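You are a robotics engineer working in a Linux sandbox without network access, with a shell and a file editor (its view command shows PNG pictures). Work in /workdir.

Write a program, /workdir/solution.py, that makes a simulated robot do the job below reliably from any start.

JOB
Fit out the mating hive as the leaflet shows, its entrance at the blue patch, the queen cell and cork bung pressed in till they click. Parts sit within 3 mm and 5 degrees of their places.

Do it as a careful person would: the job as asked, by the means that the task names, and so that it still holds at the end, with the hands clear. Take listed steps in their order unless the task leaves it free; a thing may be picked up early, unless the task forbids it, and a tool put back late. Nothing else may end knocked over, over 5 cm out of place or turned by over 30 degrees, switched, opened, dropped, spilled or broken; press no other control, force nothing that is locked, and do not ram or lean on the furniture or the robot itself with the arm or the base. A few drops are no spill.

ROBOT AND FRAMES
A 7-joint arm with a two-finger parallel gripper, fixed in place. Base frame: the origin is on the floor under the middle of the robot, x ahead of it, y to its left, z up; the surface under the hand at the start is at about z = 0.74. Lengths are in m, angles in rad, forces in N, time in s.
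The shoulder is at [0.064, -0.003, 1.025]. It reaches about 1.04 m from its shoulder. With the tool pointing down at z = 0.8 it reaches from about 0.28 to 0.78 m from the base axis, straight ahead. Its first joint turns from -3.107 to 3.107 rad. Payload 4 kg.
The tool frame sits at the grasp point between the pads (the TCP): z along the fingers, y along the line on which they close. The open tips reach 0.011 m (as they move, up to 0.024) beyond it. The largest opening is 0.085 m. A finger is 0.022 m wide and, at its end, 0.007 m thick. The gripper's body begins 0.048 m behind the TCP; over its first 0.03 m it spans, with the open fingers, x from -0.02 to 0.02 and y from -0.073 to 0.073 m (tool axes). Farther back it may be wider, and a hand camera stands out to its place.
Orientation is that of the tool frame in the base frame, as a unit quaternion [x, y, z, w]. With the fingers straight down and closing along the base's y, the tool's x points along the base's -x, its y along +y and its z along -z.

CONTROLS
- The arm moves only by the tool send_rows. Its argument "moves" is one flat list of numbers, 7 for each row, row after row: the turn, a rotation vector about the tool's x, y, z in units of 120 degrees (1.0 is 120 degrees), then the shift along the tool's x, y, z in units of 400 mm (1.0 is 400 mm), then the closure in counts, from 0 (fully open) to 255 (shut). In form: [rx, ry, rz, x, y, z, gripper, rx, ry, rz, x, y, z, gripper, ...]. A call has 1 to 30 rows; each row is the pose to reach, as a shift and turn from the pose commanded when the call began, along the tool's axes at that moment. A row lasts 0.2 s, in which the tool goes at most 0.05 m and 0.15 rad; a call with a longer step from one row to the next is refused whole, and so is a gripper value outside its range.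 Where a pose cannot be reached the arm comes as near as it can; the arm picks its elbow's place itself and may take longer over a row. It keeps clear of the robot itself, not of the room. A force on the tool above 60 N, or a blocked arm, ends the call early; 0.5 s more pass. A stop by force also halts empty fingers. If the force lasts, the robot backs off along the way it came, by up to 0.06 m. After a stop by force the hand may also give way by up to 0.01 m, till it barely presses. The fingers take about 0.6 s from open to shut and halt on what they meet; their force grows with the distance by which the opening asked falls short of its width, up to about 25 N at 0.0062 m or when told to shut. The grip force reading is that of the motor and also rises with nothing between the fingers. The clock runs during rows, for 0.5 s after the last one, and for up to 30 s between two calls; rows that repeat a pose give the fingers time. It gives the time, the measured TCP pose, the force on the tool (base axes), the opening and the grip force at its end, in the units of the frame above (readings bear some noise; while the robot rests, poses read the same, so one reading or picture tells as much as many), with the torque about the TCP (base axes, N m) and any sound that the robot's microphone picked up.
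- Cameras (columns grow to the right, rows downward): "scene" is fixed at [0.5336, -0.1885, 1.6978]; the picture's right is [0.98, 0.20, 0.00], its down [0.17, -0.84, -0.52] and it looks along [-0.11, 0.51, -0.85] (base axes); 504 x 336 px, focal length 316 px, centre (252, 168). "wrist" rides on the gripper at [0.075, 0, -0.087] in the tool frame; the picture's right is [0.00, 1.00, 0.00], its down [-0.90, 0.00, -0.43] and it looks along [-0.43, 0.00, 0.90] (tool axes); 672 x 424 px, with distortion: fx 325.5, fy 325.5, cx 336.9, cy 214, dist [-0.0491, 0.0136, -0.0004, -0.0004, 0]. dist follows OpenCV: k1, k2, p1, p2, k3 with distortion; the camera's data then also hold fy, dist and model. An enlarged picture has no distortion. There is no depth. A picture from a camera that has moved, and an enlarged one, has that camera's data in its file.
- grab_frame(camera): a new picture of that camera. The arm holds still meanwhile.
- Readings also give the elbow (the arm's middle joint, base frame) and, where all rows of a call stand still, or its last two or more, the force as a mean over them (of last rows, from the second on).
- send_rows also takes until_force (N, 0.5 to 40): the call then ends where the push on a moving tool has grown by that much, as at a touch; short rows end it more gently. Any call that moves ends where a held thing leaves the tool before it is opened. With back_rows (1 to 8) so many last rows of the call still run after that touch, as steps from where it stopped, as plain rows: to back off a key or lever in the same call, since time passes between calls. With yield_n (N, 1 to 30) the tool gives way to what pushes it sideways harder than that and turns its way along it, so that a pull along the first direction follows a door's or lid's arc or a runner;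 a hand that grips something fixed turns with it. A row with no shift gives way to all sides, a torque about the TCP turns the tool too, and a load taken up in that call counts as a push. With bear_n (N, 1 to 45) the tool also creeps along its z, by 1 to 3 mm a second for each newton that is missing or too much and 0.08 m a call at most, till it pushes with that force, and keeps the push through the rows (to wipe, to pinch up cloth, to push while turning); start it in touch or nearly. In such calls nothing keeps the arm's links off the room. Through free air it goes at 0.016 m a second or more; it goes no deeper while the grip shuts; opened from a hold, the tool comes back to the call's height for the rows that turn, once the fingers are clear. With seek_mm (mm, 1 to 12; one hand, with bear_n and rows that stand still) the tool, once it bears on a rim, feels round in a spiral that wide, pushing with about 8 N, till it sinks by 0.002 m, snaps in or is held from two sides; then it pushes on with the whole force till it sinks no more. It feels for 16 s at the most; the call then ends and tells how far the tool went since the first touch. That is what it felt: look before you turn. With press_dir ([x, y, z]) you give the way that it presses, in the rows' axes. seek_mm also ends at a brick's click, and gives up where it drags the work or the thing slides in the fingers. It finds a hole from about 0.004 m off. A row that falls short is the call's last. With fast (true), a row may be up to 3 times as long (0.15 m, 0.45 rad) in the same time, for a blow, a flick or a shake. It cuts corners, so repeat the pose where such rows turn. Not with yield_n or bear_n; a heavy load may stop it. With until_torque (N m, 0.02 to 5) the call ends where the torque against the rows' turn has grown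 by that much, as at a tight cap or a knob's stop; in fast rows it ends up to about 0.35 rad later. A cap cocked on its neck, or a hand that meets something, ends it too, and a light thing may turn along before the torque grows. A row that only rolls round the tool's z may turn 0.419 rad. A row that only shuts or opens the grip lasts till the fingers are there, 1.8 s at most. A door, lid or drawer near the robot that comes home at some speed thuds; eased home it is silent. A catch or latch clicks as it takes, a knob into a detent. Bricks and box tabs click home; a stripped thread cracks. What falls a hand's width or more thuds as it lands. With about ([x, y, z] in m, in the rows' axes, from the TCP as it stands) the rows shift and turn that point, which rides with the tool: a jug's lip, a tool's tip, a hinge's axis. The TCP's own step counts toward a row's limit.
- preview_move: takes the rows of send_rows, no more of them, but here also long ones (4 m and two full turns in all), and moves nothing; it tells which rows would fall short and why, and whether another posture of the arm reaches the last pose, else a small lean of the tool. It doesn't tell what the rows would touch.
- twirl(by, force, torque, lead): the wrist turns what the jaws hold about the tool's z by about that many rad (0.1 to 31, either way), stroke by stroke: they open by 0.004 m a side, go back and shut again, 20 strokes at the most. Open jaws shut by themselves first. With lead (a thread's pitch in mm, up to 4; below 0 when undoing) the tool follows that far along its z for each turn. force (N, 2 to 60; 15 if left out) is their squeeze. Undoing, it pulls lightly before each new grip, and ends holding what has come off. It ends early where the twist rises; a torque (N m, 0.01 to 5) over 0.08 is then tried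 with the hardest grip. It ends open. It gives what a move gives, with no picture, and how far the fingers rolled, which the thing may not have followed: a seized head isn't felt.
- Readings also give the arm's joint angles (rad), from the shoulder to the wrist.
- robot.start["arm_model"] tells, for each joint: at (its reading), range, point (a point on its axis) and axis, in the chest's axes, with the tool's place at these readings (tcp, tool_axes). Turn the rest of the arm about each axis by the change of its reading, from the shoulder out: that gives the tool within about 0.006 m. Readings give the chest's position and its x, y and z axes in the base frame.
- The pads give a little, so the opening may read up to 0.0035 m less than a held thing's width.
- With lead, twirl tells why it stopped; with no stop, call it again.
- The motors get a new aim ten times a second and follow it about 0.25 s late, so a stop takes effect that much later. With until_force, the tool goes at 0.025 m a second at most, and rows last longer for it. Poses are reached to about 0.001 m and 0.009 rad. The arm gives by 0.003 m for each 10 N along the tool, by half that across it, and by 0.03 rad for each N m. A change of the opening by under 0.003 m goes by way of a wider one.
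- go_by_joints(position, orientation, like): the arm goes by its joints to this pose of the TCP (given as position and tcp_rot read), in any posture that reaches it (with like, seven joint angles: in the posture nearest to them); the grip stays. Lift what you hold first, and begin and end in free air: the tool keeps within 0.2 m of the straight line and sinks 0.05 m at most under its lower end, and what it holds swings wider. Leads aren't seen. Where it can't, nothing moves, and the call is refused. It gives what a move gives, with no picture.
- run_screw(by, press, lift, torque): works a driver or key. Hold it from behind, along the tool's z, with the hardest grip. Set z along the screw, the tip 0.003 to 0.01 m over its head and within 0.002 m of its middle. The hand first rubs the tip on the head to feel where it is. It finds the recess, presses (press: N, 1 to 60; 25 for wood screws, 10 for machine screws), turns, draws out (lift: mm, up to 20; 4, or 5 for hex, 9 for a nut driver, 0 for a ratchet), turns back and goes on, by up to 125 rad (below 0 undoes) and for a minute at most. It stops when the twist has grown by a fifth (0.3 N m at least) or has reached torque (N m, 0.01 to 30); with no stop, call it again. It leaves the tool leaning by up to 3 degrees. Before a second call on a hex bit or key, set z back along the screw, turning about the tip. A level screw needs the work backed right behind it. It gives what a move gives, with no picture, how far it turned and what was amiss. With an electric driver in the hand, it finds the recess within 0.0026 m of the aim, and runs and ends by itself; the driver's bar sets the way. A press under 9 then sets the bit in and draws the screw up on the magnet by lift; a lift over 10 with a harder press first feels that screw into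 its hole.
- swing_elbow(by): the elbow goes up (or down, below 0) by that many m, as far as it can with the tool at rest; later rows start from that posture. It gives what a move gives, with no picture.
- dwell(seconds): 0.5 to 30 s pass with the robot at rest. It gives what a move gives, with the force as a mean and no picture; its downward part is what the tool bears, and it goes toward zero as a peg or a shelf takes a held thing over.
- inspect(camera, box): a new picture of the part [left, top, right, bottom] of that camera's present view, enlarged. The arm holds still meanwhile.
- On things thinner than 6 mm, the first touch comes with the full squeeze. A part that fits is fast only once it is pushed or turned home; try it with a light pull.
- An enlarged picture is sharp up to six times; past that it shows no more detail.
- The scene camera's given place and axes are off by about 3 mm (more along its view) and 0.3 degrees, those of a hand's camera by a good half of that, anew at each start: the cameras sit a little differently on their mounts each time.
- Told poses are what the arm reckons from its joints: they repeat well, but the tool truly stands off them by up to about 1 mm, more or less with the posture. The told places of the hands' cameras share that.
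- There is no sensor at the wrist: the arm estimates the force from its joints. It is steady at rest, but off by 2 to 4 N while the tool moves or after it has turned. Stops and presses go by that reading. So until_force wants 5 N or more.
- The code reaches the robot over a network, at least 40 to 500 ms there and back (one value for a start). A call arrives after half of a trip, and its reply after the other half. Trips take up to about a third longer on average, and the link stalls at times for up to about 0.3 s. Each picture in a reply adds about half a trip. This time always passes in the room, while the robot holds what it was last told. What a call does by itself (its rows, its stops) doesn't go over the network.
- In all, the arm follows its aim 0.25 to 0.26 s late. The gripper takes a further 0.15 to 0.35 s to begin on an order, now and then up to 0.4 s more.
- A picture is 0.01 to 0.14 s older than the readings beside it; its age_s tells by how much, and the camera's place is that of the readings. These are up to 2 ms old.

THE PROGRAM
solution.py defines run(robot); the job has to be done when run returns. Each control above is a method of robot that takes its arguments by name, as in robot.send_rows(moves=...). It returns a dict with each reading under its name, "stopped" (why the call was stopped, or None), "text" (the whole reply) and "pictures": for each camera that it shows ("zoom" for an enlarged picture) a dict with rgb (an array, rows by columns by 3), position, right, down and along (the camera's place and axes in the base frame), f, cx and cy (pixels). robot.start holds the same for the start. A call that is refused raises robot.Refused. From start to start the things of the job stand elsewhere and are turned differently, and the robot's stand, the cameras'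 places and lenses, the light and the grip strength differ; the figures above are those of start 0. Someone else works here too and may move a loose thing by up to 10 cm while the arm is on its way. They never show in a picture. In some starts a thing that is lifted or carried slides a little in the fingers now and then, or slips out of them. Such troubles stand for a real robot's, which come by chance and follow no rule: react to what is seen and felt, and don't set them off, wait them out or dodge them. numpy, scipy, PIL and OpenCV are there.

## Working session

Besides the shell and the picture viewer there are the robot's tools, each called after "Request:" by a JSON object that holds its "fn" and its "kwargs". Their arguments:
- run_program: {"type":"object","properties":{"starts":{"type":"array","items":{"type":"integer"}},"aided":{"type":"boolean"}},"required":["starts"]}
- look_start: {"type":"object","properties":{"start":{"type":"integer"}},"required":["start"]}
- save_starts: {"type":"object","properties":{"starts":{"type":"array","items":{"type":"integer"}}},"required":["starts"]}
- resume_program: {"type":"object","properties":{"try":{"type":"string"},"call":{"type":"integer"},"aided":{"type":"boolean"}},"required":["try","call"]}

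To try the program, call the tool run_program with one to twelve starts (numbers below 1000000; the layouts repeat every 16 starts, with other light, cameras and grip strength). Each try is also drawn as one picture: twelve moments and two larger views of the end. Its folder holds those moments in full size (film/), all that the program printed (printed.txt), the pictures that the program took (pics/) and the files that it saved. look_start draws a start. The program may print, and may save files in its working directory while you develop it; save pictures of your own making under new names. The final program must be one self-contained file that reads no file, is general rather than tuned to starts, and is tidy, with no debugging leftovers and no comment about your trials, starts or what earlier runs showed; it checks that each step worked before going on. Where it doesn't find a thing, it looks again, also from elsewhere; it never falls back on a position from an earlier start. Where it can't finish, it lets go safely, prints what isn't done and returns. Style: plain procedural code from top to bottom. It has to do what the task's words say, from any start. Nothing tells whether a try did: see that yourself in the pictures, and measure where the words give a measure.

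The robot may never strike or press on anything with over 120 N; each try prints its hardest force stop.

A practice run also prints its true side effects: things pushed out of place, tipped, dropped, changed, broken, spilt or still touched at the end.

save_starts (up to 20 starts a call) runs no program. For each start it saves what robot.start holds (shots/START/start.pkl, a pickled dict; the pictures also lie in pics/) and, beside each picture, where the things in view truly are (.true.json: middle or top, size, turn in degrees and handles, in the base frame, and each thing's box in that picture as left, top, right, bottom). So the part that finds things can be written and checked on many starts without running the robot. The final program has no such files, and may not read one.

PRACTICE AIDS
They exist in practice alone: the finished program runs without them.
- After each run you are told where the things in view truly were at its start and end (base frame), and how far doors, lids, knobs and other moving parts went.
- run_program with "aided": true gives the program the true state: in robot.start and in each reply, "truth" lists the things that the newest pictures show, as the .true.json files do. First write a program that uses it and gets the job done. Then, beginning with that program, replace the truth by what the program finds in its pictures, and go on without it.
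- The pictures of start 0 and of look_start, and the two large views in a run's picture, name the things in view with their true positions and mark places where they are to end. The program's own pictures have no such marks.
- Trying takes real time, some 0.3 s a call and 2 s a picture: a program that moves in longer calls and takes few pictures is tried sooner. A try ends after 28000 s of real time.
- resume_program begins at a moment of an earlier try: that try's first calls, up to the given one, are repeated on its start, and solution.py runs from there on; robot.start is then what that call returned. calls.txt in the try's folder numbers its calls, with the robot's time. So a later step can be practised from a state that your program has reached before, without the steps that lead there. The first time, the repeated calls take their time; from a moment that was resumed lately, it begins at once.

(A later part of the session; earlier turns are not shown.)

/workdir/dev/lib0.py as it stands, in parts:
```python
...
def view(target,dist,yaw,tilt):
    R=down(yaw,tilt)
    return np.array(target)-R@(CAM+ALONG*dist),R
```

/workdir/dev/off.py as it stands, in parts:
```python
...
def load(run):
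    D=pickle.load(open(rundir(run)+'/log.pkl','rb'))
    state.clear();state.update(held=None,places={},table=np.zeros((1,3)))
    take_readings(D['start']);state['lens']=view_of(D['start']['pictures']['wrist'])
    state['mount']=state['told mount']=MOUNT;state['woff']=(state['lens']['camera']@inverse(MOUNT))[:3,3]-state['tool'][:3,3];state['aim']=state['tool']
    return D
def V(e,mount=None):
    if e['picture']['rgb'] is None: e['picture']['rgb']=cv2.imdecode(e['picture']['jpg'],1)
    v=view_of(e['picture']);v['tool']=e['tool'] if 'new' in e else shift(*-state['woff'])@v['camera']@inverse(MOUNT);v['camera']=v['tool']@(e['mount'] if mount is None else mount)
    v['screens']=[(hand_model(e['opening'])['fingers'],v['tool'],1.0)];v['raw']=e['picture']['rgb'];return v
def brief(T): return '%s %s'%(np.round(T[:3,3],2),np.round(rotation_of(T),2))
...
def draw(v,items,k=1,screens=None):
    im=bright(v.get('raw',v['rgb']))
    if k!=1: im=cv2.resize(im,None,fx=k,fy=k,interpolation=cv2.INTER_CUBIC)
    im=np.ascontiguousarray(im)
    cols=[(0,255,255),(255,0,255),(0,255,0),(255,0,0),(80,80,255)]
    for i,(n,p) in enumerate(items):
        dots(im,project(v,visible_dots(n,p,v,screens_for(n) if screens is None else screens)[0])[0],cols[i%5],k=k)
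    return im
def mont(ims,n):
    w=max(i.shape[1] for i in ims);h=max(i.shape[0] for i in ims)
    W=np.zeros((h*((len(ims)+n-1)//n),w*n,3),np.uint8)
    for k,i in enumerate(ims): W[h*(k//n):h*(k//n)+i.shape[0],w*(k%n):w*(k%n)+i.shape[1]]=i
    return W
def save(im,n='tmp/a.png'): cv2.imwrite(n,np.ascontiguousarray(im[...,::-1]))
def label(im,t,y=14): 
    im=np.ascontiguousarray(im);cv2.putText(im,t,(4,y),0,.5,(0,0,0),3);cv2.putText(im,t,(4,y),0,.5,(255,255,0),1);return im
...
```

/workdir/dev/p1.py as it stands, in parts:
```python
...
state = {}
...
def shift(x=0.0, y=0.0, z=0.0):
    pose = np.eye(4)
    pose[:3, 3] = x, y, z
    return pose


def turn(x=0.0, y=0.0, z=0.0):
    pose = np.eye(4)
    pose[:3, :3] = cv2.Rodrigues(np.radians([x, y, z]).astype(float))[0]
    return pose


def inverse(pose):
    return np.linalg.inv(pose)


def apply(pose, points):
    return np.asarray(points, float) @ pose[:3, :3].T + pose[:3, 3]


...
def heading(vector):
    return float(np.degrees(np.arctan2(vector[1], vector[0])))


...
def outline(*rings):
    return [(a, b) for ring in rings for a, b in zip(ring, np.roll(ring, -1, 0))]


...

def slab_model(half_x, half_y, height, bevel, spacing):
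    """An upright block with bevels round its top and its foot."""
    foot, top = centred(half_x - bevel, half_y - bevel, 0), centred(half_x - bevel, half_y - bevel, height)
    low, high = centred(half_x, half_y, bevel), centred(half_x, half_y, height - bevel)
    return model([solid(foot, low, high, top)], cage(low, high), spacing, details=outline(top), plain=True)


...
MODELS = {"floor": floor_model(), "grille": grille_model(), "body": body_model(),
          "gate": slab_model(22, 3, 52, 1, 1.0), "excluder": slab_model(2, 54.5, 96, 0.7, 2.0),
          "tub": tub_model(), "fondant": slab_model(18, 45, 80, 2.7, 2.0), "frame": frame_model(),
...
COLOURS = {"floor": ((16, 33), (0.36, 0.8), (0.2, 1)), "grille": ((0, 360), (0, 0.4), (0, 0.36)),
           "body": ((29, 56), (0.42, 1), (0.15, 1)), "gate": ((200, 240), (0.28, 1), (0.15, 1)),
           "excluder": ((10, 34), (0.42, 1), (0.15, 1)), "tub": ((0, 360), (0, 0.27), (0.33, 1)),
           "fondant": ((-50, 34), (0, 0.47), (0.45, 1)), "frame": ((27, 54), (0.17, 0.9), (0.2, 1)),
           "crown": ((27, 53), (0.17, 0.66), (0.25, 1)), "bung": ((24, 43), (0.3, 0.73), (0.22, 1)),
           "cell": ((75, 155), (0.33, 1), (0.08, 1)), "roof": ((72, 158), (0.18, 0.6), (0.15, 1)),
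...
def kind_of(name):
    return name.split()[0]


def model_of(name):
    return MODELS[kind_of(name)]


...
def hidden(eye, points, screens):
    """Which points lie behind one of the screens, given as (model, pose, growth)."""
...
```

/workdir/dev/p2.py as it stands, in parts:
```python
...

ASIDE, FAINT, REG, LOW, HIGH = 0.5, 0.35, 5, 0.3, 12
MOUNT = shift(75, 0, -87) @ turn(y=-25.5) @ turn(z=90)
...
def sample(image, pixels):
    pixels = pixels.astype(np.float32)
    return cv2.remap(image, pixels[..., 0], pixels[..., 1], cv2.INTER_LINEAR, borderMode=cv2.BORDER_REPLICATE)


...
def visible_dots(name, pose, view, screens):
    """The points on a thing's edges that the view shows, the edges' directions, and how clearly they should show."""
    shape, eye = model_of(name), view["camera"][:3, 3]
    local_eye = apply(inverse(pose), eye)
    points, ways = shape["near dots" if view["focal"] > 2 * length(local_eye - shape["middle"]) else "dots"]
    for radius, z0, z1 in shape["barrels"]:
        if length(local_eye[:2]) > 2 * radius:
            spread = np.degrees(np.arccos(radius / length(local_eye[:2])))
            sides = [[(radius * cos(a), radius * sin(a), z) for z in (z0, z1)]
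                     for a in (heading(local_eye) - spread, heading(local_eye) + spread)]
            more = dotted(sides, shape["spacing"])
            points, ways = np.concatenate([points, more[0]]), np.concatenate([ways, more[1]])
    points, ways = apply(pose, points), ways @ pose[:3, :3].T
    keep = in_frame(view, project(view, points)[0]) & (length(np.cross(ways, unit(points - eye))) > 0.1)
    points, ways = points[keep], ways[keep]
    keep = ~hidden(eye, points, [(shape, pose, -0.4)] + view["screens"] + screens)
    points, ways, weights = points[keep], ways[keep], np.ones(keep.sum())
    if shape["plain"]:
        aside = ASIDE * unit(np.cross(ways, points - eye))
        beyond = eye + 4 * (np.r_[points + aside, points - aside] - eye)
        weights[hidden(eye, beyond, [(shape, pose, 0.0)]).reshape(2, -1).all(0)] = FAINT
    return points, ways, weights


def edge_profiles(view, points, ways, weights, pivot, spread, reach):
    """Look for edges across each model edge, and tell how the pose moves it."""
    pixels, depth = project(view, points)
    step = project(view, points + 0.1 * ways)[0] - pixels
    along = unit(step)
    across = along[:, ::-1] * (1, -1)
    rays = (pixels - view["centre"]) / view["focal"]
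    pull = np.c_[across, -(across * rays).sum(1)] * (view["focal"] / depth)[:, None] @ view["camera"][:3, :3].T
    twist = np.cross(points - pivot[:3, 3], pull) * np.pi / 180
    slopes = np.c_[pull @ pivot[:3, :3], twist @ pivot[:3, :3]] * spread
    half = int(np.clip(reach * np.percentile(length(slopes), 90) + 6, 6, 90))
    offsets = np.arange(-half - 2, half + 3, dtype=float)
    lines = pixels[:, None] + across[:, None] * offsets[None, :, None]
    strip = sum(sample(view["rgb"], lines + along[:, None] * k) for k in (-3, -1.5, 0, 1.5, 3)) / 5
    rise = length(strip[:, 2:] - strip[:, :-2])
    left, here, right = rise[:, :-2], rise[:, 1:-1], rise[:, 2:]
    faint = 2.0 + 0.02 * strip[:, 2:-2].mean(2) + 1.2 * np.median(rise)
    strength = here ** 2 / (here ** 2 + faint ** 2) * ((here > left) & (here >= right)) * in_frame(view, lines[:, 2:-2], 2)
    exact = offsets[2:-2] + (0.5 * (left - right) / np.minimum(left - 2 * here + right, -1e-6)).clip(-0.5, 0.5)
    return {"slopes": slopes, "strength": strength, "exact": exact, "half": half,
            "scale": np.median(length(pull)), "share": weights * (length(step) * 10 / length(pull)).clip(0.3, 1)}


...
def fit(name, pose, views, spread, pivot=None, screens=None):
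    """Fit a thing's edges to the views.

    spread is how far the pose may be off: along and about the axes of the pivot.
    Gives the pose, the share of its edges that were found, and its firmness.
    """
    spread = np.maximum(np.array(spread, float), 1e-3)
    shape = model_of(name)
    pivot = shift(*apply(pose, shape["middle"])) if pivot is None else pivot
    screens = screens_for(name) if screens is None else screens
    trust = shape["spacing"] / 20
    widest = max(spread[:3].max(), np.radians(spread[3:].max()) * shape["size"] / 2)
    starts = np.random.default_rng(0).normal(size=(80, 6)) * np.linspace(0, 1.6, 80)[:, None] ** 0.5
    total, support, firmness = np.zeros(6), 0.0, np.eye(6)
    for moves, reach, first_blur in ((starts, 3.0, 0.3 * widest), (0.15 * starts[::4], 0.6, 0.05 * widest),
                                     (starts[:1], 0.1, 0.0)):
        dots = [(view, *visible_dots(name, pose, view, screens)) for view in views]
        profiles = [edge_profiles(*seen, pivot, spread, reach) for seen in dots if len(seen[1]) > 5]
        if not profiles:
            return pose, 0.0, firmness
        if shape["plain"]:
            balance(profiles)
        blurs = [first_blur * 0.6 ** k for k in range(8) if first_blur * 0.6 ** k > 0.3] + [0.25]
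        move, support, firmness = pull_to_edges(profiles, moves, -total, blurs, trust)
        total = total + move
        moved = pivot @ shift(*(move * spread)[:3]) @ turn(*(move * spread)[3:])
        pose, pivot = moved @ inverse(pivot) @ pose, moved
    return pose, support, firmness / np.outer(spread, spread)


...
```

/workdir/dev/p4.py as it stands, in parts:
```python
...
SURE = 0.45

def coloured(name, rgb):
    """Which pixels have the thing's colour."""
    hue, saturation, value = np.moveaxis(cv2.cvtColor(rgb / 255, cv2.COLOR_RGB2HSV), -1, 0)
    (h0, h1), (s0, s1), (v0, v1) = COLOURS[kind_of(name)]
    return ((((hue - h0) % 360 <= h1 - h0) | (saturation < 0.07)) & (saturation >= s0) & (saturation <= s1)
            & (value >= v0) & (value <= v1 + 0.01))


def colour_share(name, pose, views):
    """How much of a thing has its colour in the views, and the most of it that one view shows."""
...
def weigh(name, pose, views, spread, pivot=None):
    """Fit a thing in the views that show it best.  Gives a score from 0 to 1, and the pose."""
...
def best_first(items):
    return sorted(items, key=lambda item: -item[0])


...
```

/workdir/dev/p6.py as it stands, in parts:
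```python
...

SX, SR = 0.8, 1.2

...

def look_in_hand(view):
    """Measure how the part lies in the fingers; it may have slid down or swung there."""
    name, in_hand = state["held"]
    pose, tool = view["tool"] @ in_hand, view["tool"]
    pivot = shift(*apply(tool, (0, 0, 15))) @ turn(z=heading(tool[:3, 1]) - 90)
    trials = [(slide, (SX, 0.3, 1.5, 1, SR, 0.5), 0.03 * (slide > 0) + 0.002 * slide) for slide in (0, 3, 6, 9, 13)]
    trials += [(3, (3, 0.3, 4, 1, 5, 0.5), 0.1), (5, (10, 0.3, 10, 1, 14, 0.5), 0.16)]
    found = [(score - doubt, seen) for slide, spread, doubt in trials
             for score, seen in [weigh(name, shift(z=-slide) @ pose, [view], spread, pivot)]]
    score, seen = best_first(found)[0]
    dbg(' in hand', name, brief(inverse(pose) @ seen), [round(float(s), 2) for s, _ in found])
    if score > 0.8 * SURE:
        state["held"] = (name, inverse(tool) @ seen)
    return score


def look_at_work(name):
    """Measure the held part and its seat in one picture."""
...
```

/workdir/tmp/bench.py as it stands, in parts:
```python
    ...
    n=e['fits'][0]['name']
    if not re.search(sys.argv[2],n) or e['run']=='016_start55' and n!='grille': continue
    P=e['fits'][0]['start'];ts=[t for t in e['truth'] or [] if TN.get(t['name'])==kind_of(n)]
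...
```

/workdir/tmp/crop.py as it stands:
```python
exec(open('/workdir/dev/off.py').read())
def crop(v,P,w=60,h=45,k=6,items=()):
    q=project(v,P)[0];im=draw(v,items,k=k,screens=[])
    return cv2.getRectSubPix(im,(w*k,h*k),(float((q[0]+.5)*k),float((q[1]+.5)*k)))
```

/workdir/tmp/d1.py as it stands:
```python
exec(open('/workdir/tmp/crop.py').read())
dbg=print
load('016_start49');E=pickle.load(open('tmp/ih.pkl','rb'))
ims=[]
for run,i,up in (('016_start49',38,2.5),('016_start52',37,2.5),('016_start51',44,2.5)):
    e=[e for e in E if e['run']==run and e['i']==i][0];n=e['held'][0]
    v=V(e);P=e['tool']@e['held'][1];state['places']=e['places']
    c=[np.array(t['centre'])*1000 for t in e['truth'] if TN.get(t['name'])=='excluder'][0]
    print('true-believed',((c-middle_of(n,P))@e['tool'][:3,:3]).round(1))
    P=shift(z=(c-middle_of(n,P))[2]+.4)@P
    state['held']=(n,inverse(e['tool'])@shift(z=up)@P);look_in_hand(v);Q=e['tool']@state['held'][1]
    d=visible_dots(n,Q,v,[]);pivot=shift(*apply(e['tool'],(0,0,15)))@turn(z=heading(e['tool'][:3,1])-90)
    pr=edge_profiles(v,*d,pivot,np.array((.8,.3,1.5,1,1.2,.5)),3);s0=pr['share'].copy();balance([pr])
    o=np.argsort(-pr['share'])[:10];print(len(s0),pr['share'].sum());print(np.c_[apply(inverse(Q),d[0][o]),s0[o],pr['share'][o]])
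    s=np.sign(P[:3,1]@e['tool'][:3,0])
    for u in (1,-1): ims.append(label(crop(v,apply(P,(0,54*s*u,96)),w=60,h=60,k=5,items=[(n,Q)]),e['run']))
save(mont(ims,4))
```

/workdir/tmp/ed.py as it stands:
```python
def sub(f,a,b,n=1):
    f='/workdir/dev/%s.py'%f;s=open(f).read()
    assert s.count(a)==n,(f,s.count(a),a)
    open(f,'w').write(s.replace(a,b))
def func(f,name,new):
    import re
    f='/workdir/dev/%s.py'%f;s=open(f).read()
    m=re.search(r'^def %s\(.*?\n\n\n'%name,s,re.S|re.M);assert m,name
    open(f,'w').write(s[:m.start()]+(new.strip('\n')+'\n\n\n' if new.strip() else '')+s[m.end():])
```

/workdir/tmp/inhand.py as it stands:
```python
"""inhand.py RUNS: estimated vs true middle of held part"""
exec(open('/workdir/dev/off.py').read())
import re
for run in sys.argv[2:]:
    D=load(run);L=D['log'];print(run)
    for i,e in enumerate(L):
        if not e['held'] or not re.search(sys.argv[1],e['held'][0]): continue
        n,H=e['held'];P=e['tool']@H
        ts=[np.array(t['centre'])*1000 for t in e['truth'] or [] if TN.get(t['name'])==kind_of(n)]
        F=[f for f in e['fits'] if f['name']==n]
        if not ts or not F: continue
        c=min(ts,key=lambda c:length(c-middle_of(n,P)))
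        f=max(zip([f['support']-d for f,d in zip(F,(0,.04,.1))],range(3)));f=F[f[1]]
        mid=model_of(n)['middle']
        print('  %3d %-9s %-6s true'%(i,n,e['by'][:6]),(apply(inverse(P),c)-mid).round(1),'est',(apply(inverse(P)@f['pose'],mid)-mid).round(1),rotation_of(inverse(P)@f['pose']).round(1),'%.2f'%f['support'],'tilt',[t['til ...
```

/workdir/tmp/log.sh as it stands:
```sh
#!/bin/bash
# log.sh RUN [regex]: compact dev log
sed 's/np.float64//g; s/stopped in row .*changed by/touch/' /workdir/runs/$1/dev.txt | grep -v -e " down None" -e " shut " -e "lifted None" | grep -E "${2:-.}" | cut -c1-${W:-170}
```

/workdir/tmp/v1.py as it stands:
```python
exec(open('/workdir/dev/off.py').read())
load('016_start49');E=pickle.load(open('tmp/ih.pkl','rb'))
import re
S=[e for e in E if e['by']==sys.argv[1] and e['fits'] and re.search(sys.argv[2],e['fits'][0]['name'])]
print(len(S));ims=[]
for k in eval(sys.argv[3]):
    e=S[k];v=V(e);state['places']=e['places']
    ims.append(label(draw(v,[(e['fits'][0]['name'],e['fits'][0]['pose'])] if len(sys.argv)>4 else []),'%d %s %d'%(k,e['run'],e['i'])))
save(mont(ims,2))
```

View /workdir/tmp/a.png

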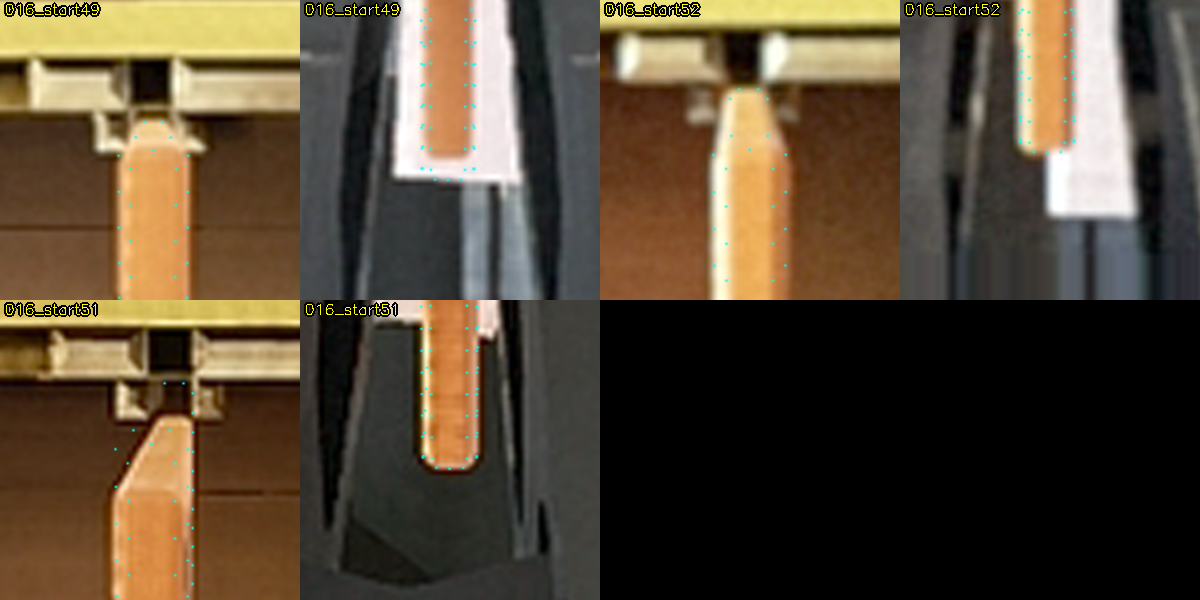

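```bash
cd /workdir; export OMP_NUM_THREADS=1 OPENBLAS_NUM_THREADS=1; cat > tmp/e.py <<'E'
exec(open('/workdir/tmp/ed.py').read())
sub('p2','''        weights[hidden(eye, beyond, [(shape, pose, 0.0)]).reshape(2, -1).all(0)] = FAINT
''','''        left, right = hidden(eye, beyond, [(shape, pose, 0.0)]).reshape(2, -1)
        weights[left & right] = FAINT
        ways[right] *= -1
''')
sub('p2','def edge_profiles(view, points,','def edge_profiles(name, view, points,')
sub('p2','edge_profiles(*seen,','edge_profiles(name, *seen,')
sub('p2','''    exact = offsets''','''    if model_of(name)["plain"]:
        strength *= GATE + (1 - GATE) * coloured(name, sample(view["rgb"], lines[:, 2:-2] + INSET * across[:, None]))
    exact = offsets''')
sub('p2','ASIDE, FAINT, REG, LOW, HIGH = 0.5, 0.35, 5, 0.3, 12','ASIDE, FAINT, REG, LOW, HIGH, GATE, INSET = 0.5, 0.35, 5, 0.3, 12, 0.25, 3')
E
python3 tmp/e.py; sed -i 's/edge_profiles(v/edge_profiles(n,v/' tmp/d1.py; (python3 tmp/bench.py hand 'gate|excl|fra|fond|cell|bung' > tmp/o1.txt &  python3 tmp/bench.py hover 'gate|excl|fra|fond|cell|bung' > tmp/o2.txt;python3 tmp/bench.py hover 'gate|excl|fra|fond|cell|bung' INSET=-3 >> tmp/o2.txt;  wait); cat tmp/o1.txt tmp/o2.txt
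```

```text
gate      n 80 mean [ 0.61 -0.02 -2.22] sd [1.13 0.45 2.63] max 10.5 >2.2: 24 score min 0.08 med 0.63 tilt max 8.5
excluder  n 52 mean [ 1.51  0.06 -1.58] sd [2.16 0.42 2.2 ] max 10.0 >2.2: 23 score min 0.35 med 0.68 tilt max 5.2
fondant   n 28 mean [ 0.13 -0.04 -0.52] sd [0.41 0.45 0.37] max 1.3 >2.2: 0 score min 0.57 med 0.64 tilt max 0.4
frame     n124 mean [ 0.43 -0.14 -1.2 ] sd [0.54 0.55 0.58] max 2.9 >2.2: 13 score min 0.45 med 0.83 tilt max 0.9
cell      n 24 mean [ 0.17  0.15 -0.58] sd [0.6  0.42 0.63] max 2.7 >2.2: 1 score min 0.73 med 0.79 tilt max 0.5
bung      n 24 mean [ 0.2   0.06 -0.93] sd [0.45 0.5  0.51] max 2.4 >2.2: 1 score min 0.67 med 0.83 tilt max 2.4
77 s
gate      n 36 mean [ 0.19 -0.09 -0.3 ] sd [0.36 0.32 0.19] max 0.9 >2.2: 0 score min 0.73 med 0.83 tilt max 0.2
excluder  n 36 mean [-0.25  0.14 -0.14] sd [0.63 0.63 0.41] max 2.3 >2.2: 1 score min 0.35 med 0.67 tilt max 1.4
fondant   n 32 mean [ 0.14  0.08 -0.23] sd [0.42 0.37 0.15] max 0.9 >2.2: 0 score min 0.55 med 0.64 tilt max 0.3
frame     n124 mean [-0.05  0.   -0.45] sd [0.4  0.42 0.26] max 1.6 >2.2: 0 score min 0.68 med 0.82 tilt max 0.4
cell      n 40 mean [ 0.13  0.03 -0.36] sd [0.31 0.44 0.25] max 1.4 >2.2: 0 score min 0.77 med 0.82 tilt max 0.1
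bung      n 28 mean [-0.54  0.23 -0.56] sd [0.51 0.67 0.19] max 1.8 >2.2: 0 score min 0.74 med 0.84 tilt max 0.1
10 s
gate      n 36 mean [ 2.14 -0.11 -0.26] sd [2.31 1.34 0.65] max 8.4 >2.2: 13 score min 0.18 med 0.43 tilt max 0.2
excluder  n 36 mean [0.45 0.5  0.05] sd [1.66 1.62 0.48] max 5.5 >2.2: 12 score min 0.29 med 0.54 tilt max 1.2
fondant   n 32 mean [ 0.3  -0.38  0.05] sd [1.62 1.84 0.4 ] max 5.2 >2.2: 14 score min 0.26 med 0.36 tilt max 0.7
frame     n124 mean [-0.82 -0.04  0.23] sd [0.86 0.56 0.33] max 3.8 >2.2: 7 score min 0.17 med 0.39 tilt max 0.6
cell      n 40 mean [ 0.13  0.03 -0.36] sd [0.31 0.44 0.25] max 1.4 >2.2: 0 score min 0.77 med 0.82 tilt max 0.1
bung      n 28 mean [-0.54  0.23 -0.56] sd [0.51 0.67 0.19] max 1.8 >2.2: 0 score min 0.74 med 0.84 tilt max 0.1
10 s
```

```bash
cd /workdir; export OMP_NUM_THREADS=1 OPENBLAS_NUM_THREADS=1; sed -i "s/or e\['run'\]=='016_start55' and n!='grille'/or e['run']=='016_start55' and n!='grille' or e['run']=='016_start49' and e['i']>38/" tmp/bench.py; V=1 python3 tmp/bench.py hand 'gate|excl' | cut -c1-130; python3 tmp/v1.py look_at_work gate '[0,1,6,7]' d
```

```text
   014_start32 47 gate 1 [ 1.6 -0.3 -3.6] 0.17772811922999987
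   014_start32 47 gate 2 [ 2.4 -0.3 -6.4] 0.14718087715140576
   014_start32 47 gate 3 [ 3.3 -0.3 -9.8] 0.138362208976892
   014_start34 50 gate 1 [ 0.8 -0.4 -2.1] 0.6364323411880521
   014_start34 50 gate 2 [ 1.1 -0.4 -2.5] 0.6399095846216254
   016_start49 33 gate 1 [ 1.6 -0.7 -3.7] 0.20901462335892412
   016_start49 33 gate 2 [ 2.4 -0.6 -6.5] 0.1774152887655953
   016_start49 33 gate 3 [ 3.4 -0.6 -9.9] 0.17082641121546827
   016_start51 38 gate 0 [3.1 0.7 1. ] 0.5869684325060341
   016_start51 38 gate 1 [3.1 0.7 1. ] 0.5789554575727404
   016_start51 39 gate 1 [ 0.5  0.8 -2.8] 0.11481091989469114
   016_start51 39 gate 2 [ 1.3  0.8 -5.7] 0.09192407094519751
   016_start51 39 gate 3 [ 2.3  0.8 -9.1] 0.07569345421282068
   016_start51 44 excluder 2 [ 2.   0.2 -1.3] 0.7250425657147659
   016_start51 44 excluder 3 [ 2.   0.2 -1.3] 0.6782016986278917
   016_start52 31 gate 1 [ 1.4 -0.4 -1.7] 0.7363528560484363
   016_start52 31 gate 2 [ 1.4 -0.4 -1.7] 0.7003528560484362
   016_start52 32 gate 1 [ 1.2 -0.6 -3.5] 0.1404275080612841
   016_start52 32 gate 2 [ 2.1 -0.6 -6.3] 0.10891944569259253
   016_start52 32 gate 3 [ 3.  -0.6 -9.7] 0.12390102397084814
   016_start52 37 excluder 2 [ 3.5 -0.2 -2.3] 0.40025381410913796
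   016_start52 37 excluder 3 [ 1.9 -0.2 -9.9] 0.35384746563203046
   016_start54 32 gate 1 [ 0.8  0.6 -3.1] 0.1584237000110395
   016_start54 32 gate 2 [ 1.6  0.5 -6. ] 0.13844189281764324
   016_start54 32 gate 3 [ 2.6  0.5 -9.3] 0.131694640306662
   016_start63 33 gate 1 [ 1.1  0.7 -3.3] 0.16929941206111038
   016_start63 33 gate 2 [ 1.9  0.7 -6.2] 0.14157837216346153
   016_start63 33 gate 3 [ 2.9  0.7 -9.5] 0.13353871146986085
gate      n 80 mean [ 0.61 -0.02 -2.22] sd [1.13 0.45 2.63] max 10.5 >2.2: 24 score min 0.08 med 0.63 tilt max 8.5
excluder  n 32 mean [ 0.18  0.08 -0.83] sd [1.13 0.38 1.71] max 10.0 >2.2: 4 score min 0.35 med 0.72 tilt max 1.8
28 s
22
```

View /workdir/tmp/a.png

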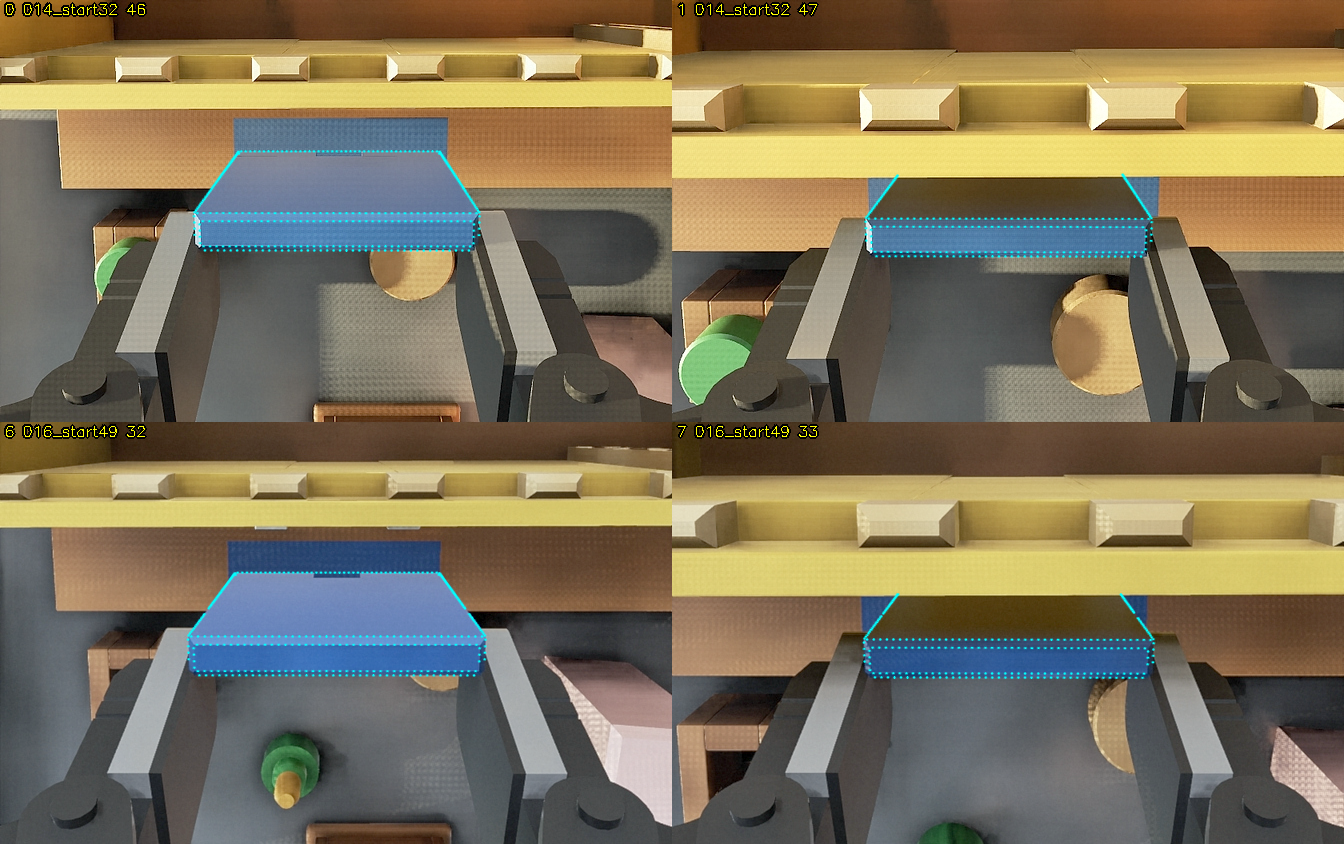

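```bash
cd /workdir; export OMP_NUM_THREADS=1 OPENBLAS_NUM_THREADS=1; cat > tmp/e.py <<'E'
exec(open('/workdir/tmp/ed.py').read())
func('p4','coloured','''
def coloured(name, rgb):
    """Which pixels have the thing's colour; burnt-out ones are paler and yellower."""
    hue, saturation, value = np.moveaxis(cv2.cvtColor(rgb / 255, cv2.COLOR_RGB2HSV), -1, 0)
    (h0, h1), (s0, s1), (v0, v1) = COLOURS[kind_of(name)]
    burnt = value > 0.96
    return ((((hue - h0) % 360 <= h1 - h0 + 15 * burnt) | (saturation < 0.07)) & (saturation >= s0 - 0.5 * s0 * burnt)
            & (saturation <= s1) & (value >= v0) & (value <= v1 + 0.01))
''')
sub('p6','''for score, seen in [weigh(name, shift(z=-slide)''','''for seen, score, _ in [fit(name, shift(z=-slide)''')
sub('p6','0.03 * (slide > 0) + 0.002 * slide','D0 * (slide > 0) + 0.002 * slide')
sub('p6','SX, SR = 0.8, 1.2','SX, SR, D0 = 0.8, 1.2, 0.01')
E
python3 tmp/e.py; (python3 tmp/bench.py hand . > tmp/o1.txt &  python3 tmp/bench.py hand 'gate|excl|fra' SX,SR=0.6,0.6 > tmp/o2.txt;python3 tmp/bench.py hover 'gate|excl|fra|fond'  >> tmp/o2.txt;  wait); cat tmp/o1.txt tmp/o2.txt
```

```text
grille    n 84 mean [-0.54  0.27 -0.53] sd [0.54 0.4  0.43] max 1.9 >2.2: 0 score min 0.66 med 0.76 tilt max 0.8
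body      n 36 mean [-0.22 -0.12 -0.33] sd [0.84 0.51 0.53] max 2.9 >2.2: 3 score min 0.43 med 0.67 tilt max 6.6
gate      n 80 mean [ 0.19 -0.01 -0.88] sd [0.79 0.45 0.68] max 3.4 >2.2: 4 score min 0.38 med 0.64 tilt max 8.5
excluder  n 32 mean [ 0.12  0.08 -0.52] sd [1.09 0.38 0.56] max 4.3 >2.2: 3 score min 0.41 med 0.74 tilt max 1.8
tub       n 28 mean [-0.03  0.09 -0.51] sd [0.26 0.49 0.41] max 1.5 >2.2: 0 score min 0.55 med 0.73 tilt max 0.5
fondant   n 28 mean [ 0.11 -0.03 -0.48] sd [0.41 0.45 0.36] max 1.3 >2.2: 0 score min 0.60 med 0.64 tilt max 0.4
frame     n124 mean [ 0.41 -0.15 -1.16] sd [0.53 0.56 0.55] max 2.9 >2.2: 10 score min 0.47 med 0.84 tilt max 0.9
crown     n 24 mean [ 0.45  0.11 -0.29] sd [0.27 0.5  0.17] max 1.2 >2.2: 0 score min 0.73 med 0.82 tilt max 0.5
cell      n 24 mean [ 0.1   0.15 -0.48] sd [0.56 0.42 0.43] max 1.6 >2.2: 0 score min 0.75 med 0.80 tilt max 0.5
bung      n 24 mean [ 0.19  0.06 -0.91] sd [0.45 0.5  0.53] max 2.4 >2.2: 1 score min 0.69 med 0.84 tilt max 2.4
roof      n 20 mean [0.83 0.14 0.67] sd [0.78 0.37 0.14] max 2.2 >2.2: 1 score min 0.68 med 0.82 tilt max 0.3
102 s
gate      n 80 mean [ 0.1  -0.01 -0.87] sd [0.6  0.45 0.77] max 2.1 >2.2: 0 score min 0.38 med 0.62 tilt max 5.3
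excluder  n 32 mean [ 0.31  0.08 -0.71] sd [0.85 0.37 0.54] max 3.3 >2.2: 4 score min 0.43 med 0.73 tilt max 1.3
frame     n124 mean [ 0.43 -0.15 -1.18] sd [0.56 0.56 0.58] max 3.0 >2.2: 18 score min 0.47 med 0.84 tilt max 0.9
49 s
gate      n 36 mean [ 0.21 -0.08 -0.3 ] sd [0.34 0.33 0.19] max 0.9 >2.2: 0 score min 0.63 med 0.84 tilt max 0.2
excluder  n 36 mean [ 0.14  0.04 -0.07] sd [1.49 0.6  0.44] max 6.7 >2.2: 2 score min 0.43 med 0.67 tilt max 1.4
fondant   n 32 mean [ 0.13  0.08 -0.23] sd [0.42 0.37 0.15] max 0.9 >2.2: 0 score min 0.55 med 0.64 tilt max 0.4
frame     n124 mean [-0.05 -0.01 -0.44] sd [0.4  0.39 0.26] max 1.6 >2.2: 0 score min 0.62 med 0.83 tilt max 0.3
8 s
```

```bash
cd /workdir; export OMP_NUM_THREADS=1 OPENBLAS_NUM_THREADS=1; cat > tmp/d1.py <<'E'
exec(open('/workdir/tmp/crop.py').read())
dbg=print
load('016_start49');E=pickle.load(open('tmp/ih.pkl','rb'))
ims=[]
for run,i,up in eval(sys.argv[1]):
    e=[e for e in E if e['run']==run and e['i']==i][0];n=e['held'][0]
    v=V(e);P=e['tool']@e['held'][1];state['places']=e['places']
    state['held']=(n,inverse(e['tool'])@shift(z=up)@P);look_in_hand(v);Q=e['tool']@state['held'][1]
    ims.append(label(draw(v,[(n,Q)]),e['run']))
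save(mont(ims,2))
E
python3 tmp/d1.py "[('016_start51',38,0),('014_start32',42,0),('014_start32',42,2.5),('016_start52',37,5.5)]"
```

```text
 in hand gate [-0.04  7.47 -0.16] [ 8.19  0.11 -0.04] [0.55, 0.47, 0.41, 0.37, 0.35, 0.59, 0.5]
 in hand body [-4.61  0.51 -9.27] [ 0.43  2.69 -0.19] [0.43, 0.42, 0.43, 0.4, 0.33, 0.37, 0.32]
 in hand body [-12.54   0.13 -12.36] [ 0.16  8.85 -0.07] [0.44, 0.41, 0.41, 0.43, 0.38, 0.6, 0.32]
 in hand excluder [ 0.1   1.93 -3.68] [-0.88 -0.1  -0.06] [0.37, 0.4, 0.41, 0.31, 0.19, 0.41, 0.27]
```

View /workdir/tmp/a.png

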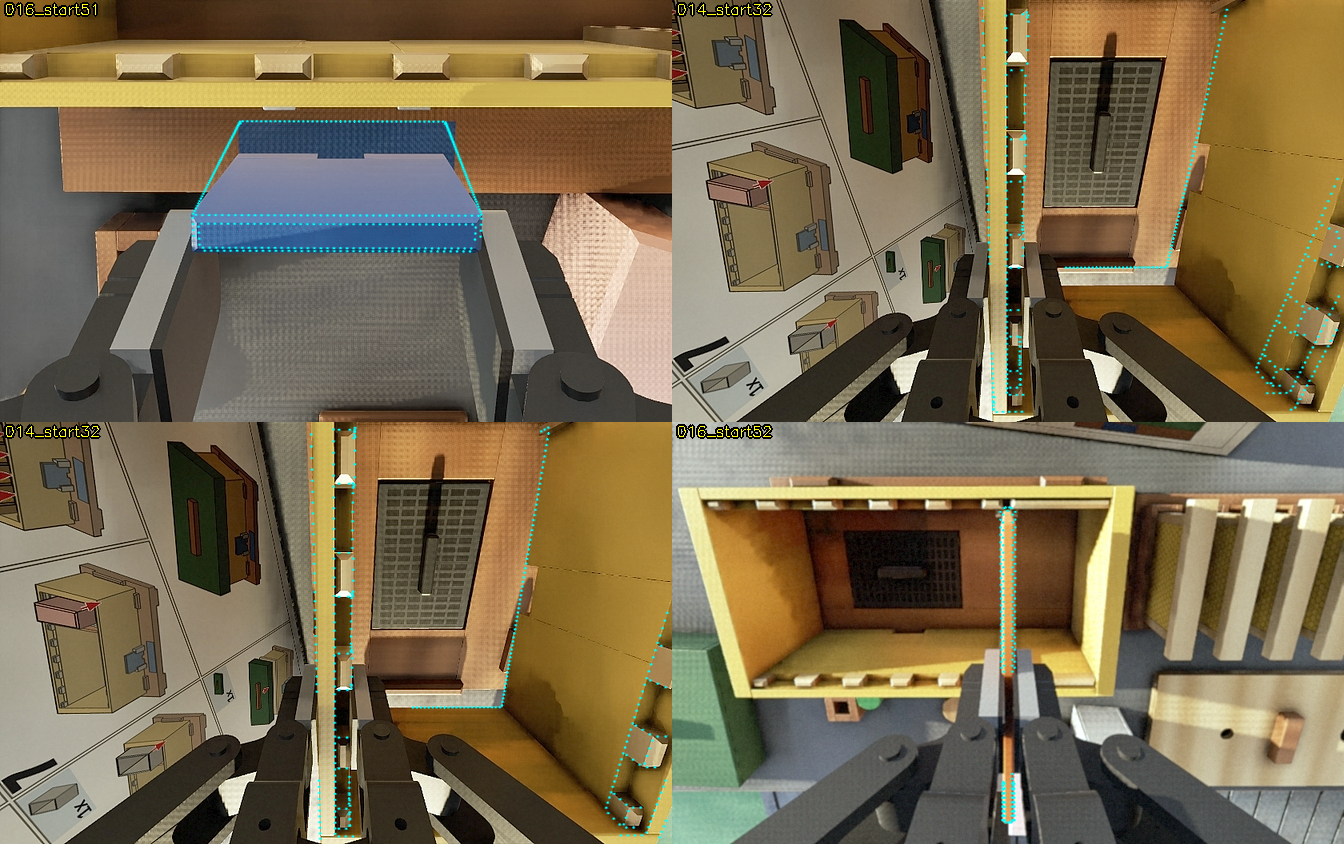

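```bash
cd /workdir; export OMP_NUM_THREADS=1 OPENBLAS_NUM_THREADS=1; cat > tmp/e.py <<'E'
exec(open('/workdir/tmp/ed.py').read())
func('p6','look_in_hand','''
def look_in_hand(view):
    """Measure how the part lies in the fingers; it may have slid down or swung there."""
    name, in_hand = state["held"]
    pose, tool = view["tool"] @ in_hand, view["tool"]
    pivot, found = shift(*apply(tool, (0, 0, 15))) @ turn(z=heading(tool[:3, 1]) - 90), []
    for slides, swings, spread, doubt in (((0, 3, 6, 9, 13), (0,), (SX, 0.3, 1.5, 1, SR, 0.5), 0.0),
                                          ((2, 7), range(-18, 19, 6), (2, 0.3, 3, 1, 3, 0.5), 0.12)):
        if not found or best_first(found)[0][0] < 0.62:
            found += [(score - doubt - 0.003 * slide, seen) for slide in slides for swing in swings for seen, score, _ in
                      [fit(name, pivot @ shift(z=-slide) @ turn(y=swing) @ inverse(pivot) @ pose, [view], spread, pivot)]]
    score, seen = best_first(found)[0]
    dbg(' in hand', name, brief(inverse(pose) @ seen), [round(float(s), 2) for s, _ in found])
    if score > 0.8 * SURE:
        state["held"] = (name, inverse(tool) @ seen)
    return score
''')
sub('p1','def slab_model(half_x, half_y, height, bevel, spacing):','def slab_model(half_x, half_y, height, bevel, spacing, plain=True):')
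sub('p1','details=outline(top), plain=True)','details=outline(top), plain=plain)')
sub('p1','slab_model(22, 3, 52, 1, 1.0)','slab_model(22, 3, 52, 1, 1.0, False)')
E
python3 tmp/e.py; (python3 tmp/bench.py hand . > tmp/o1.txt &  python3 tmp/bench.py hand 'gate|excl|fra' SX,SR,GATE=0.8,0.8,0.5 > tmp/o2.txt;V=1 python3 tmp/bench.py hover 'gate|excl|fra|fond' GATE=0.5  >> tmp/o2.txt;  wait); cat tmp/o1.txt tmp/o2.txt;  python3 tmp/v1.py take excl '[3,4,8,9]' d
```

```text
grille    n 84 mean [-0.53  0.27 -0.53] sd [0.54 0.4  0.43] max 1.9 >2.2: 0 score min 0.67 med 0.77 tilt max 0.8
body      n 36 mean [-0.28 -0.12 -0.32] sd [0.72 0.5  0.48] max 2.3 >2.2: 1 score min 0.55 med 0.67 tilt max 0.9
gate      n 80 mean [ 0.12 -0.02 -1.  ] sd [0.62 0.44 0.61] max 2.5 >2.2: 5 score min 0.57 med 0.75 tilt max 1.8
excluder  n 32 mean [-0.    0.14 -0.45] sd [0.81 0.48 0.39] max 1.8 >2.2: 0 score min 0.41 med 0.74 tilt max 1.8
tub       n 28 mean [-1.81  0.1  -0.62] sd [4.47 0.49 0.54] max 12.9 >2.2: 4 score min 0.40 med 0.73 tilt max 0.4
fondant   n 28 mean [ 0.1  -0.03 -0.46] sd [0.4  0.45 0.35] max 1.3 >2.2: 0 score min 0.61 med 0.65 tilt max 0.4
frame     n124 mean [ 0.47 -0.15 -1.21] sd [0.56 0.56 0.56] max 2.9 >2.2: 13 score min 0.48 med 0.84 tilt max 0.9
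crown     n 24 mean [ 0.45  0.11 -0.29] sd [0.27 0.5  0.17] max 1.2 >2.2: 0 score min 0.73 med 0.82 tilt max 0.5
cell      n 24 mean [ 0.1   0.15 -0.48] sd [0.58 0.42 0.39] max 1.5 >2.2: 0 score min 0.75 med 0.81 tilt max 0.5
bung      n 24 mean [ 0.22  0.06 -0.96] sd [0.48 0.5  0.58] max 2.4 >2.2: 2 score min 0.70 med 0.84 tilt max 2.4
roof      n 20 mean [0.84 0.14 0.67] sd [0.78 0.37 0.13] max 2.2 >2.2: 0 score min 0.68 med 0.82 tilt max 0.3
81 s
gate      n 80 mean [ 0.14 -0.02 -1.01] sd [0.67 0.44 0.66] max 2.9 >2.2: 6 score min 0.57 med 0.75 tilt max 2.1
excluder  n 32 mean [ 0.26  0.03 -0.66] sd [0.82 0.22 0.58] max 3.7 >2.2: 1 score min 0.48 med 0.73 tilt max 1.2
frame     n124 mean [ 0.39 -0.15 -1.17] sd [0.59 0.56 0.63] max 3.1 >2.2: 16 score min 0.58 med 0.84 tilt max 0.8
38 s
   016_start49 37 excluder 1 [ 5.2 -1.   0.3] 0.6250599148738093
   016_start51 43 excluder 2 [ 6.1 -0.3  1.1] 0.664421676561534
gate      n 36 mean [ 0.21 -0.1  -0.33] sd [0.35 0.32 0.18] max 0.9 >2.2: 0 score min 0.79 med 0.83 tilt max 0.2
excluder  n 36 mean [ 0.09 -0.01 -0.12] sd [1.45 0.65 0.47] max 6.2 >2.2: 2 score min 0.34 med 0.67 tilt max 1.5
fondant   n 32 mean [ 0.14  0.08 -0.23] sd [0.42 0.37 0.15] max 0.9 >2.2: 0 score min 0.62 med 0.67 tilt max 0.4
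frame     n124 mean [-0.04 -0.01 -0.45] sd [0.44 0.4  0.27] max 1.9 >2.2: 0 score min 0.54 med 0.83 tilt max 0.5
7 s
12
```

View /workdir/tmp/a.png

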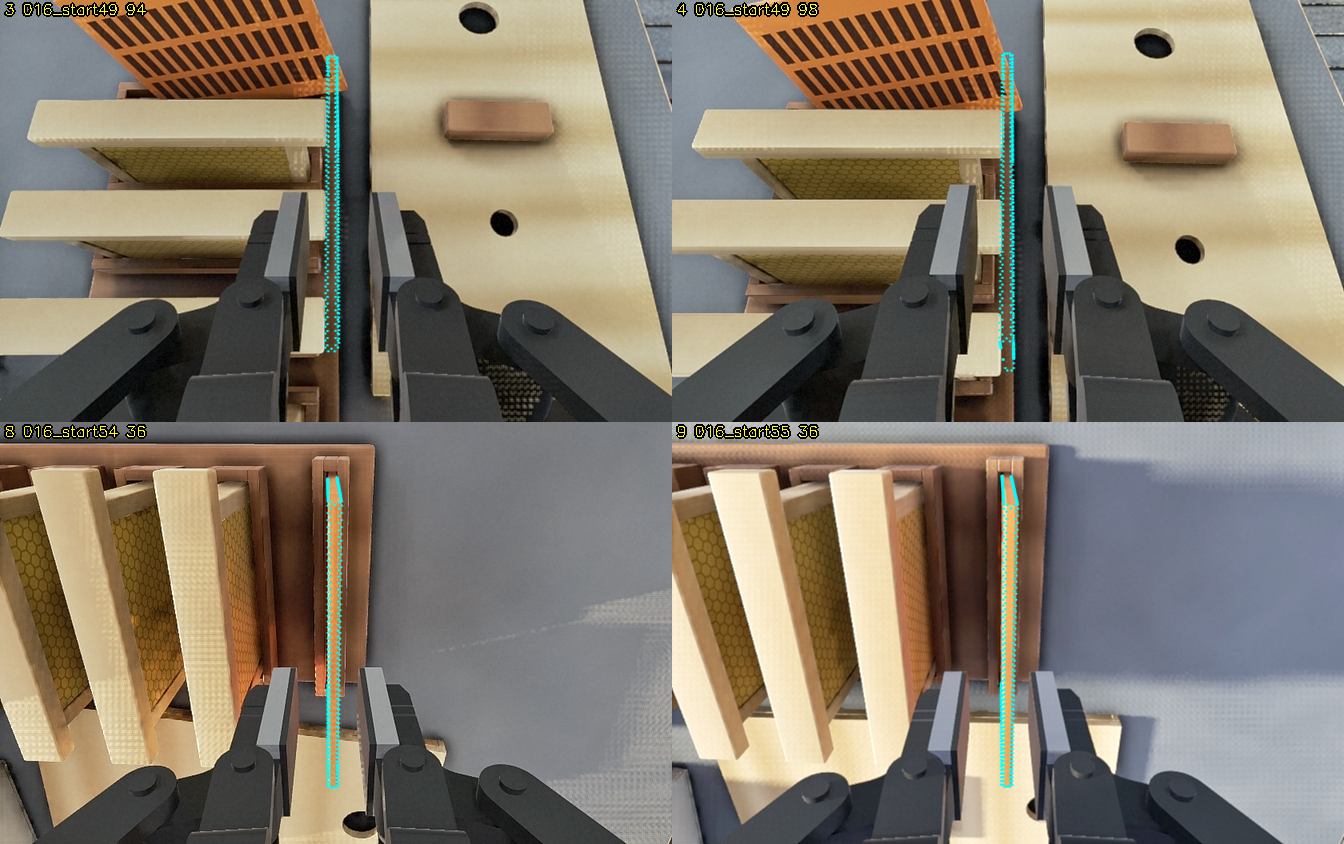

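```bash
cd /workdir; export OMP_NUM_THREADS=1 OPENBLAS_NUM_THREADS=1; V=1 python3 tmp/bench.py hand tub; python3 tmp/inhand.py tub 014_start34 016_start5{1,2,3,4} 016_start63; tmp/log.sh 016_start51 'tub'
```

```text
   014_start32 56 tub 0 [-12.8   0.   -1.4] 0.42488427847470417
   014_start32 56 tub 1 [-12.7   0.1  -1.6] 0.4128173691540674
   014_start32 56 tub 2 [-12.7   0.1  -1.6] 0.4038173691540643
   014_start32 56 tub 3 [-12.7   0.   -1.6] 0.4033374502801397
tub       n 28 mean [-1.81  0.1  -0.62] sd [4.47 0.49 0.54] max 12.9 >2.2: 4 score min 0.40 med 0.73 tilt max 0.4
7 s
014_start34
   58 tub       look_a true [-0.5 -0.2 -0.6] est [ 0.  -0.2 -0.2] [ 0.  -0.1  0.1] 0.78 tilt 0
016_start51
   48 tub       look_a true [-1.   0.2 -0.4] est [-0.1  0.  -0.4] [-0.3  0.1 -0. ] 0.75 tilt 0
016_start52
   41 tub       look_a true [ 0.  -0.5 -1.1] est [ 0.  -0.3  0.2] [-0.2 -0.2 -0.2] 0.64 tilt 0
016_start53
   44 tub       look_a true [ 0.7 -0.2 -0.4] est [-0.2  0.3 -0.1] [ 0.1  0.2 -0.1] 0.79 tilt 1
016_start54
   45 tub       look_a true [-0.2  0.4 -0.8] est [-0.2  0.1 -0.2] [-0.2  0.2  0.1] 0.75 tilt 0
016_start63
   42 tub       look_a true [-0.2 -0.2  0.2] est [ 0.  -0.2  0.4] [-0.1 -0.2  0. ] 0.73 tilt 0
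[49 80s p15] confirm tub [((0.77), '[446.5 209.1 740.1] [  0.12  -0.1  -48.13]'), ((0.51), '[437.2 200.8 740.1] [  0.04  -0.06 -48.13]')]
[225 374s p45] PLAN tub {'pose': '[-0.   0.  99.9] [127.28 127.28   0.  ]', 'width': 50, 'cost': (63.472690513271566), 'name': 'tub', 'source': '[446.5 209.1 740.1] [  0.
[228 380s p46]   wide tub 0.8 0.5
[232 385s p47]  seen tub [ 0.1 -0.9  0.1] [-0.17  0.03  0.01] 0.78 joints [ 41.  30.  19. 104. -13.  47.  26.]
[240 398s p48]  in hand tub [-0.2 -0.2 -0.4] [-0.31  0.06 -0.  ] [0.75, 0.72, 0.66]
[254 418s p49] SEATED tub [-1.2 -0.3 -0. ] [-0.16  0.04 -0.4 ] [0.75, 0.68] (0.6881720430107527, (0.93))
[270 442s p52]  base tub [-0.3 -0.1  0. ] [0.   0.   0.01] 0.74 joints [ 50.  46.  19.  52. -14.  85.   9.]
```

```bash
cd /workdir; export OMP_NUM_THREADS=1 OPENBLAS_NUM_THREADS=1; python3 tmp/d1.py "[('014_start32',56,0),('016_start52',41,0)]"; python3 tmp/inhand.py tub 014_start32
```

```text
 in hand tub [ 0.03 -0.97 -0.05] [-0.39 -0.06  0.16] [0.42, 0.41, 0.33, 0.33, 0.32, 0.09, 0.17, 0.26, 0.3, 0.23, 0.16, 0.14, 0.12, 0.14, 0.19, 0.22, 0.21, 0.18, 0.09]
 in hand tub [ 0.16 -0.46  0.2 ] [-0.17 -0.19 -0.16] [0.64, 0.62, 0.42, 0.36, 0.33]
014_start32
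   56 tub       look_a true [-0.1 12.2 -1.4] est [-0.1 11.9 -0.8] [ 0.7 -0.1  0.2] 0.74 tilt 1
```

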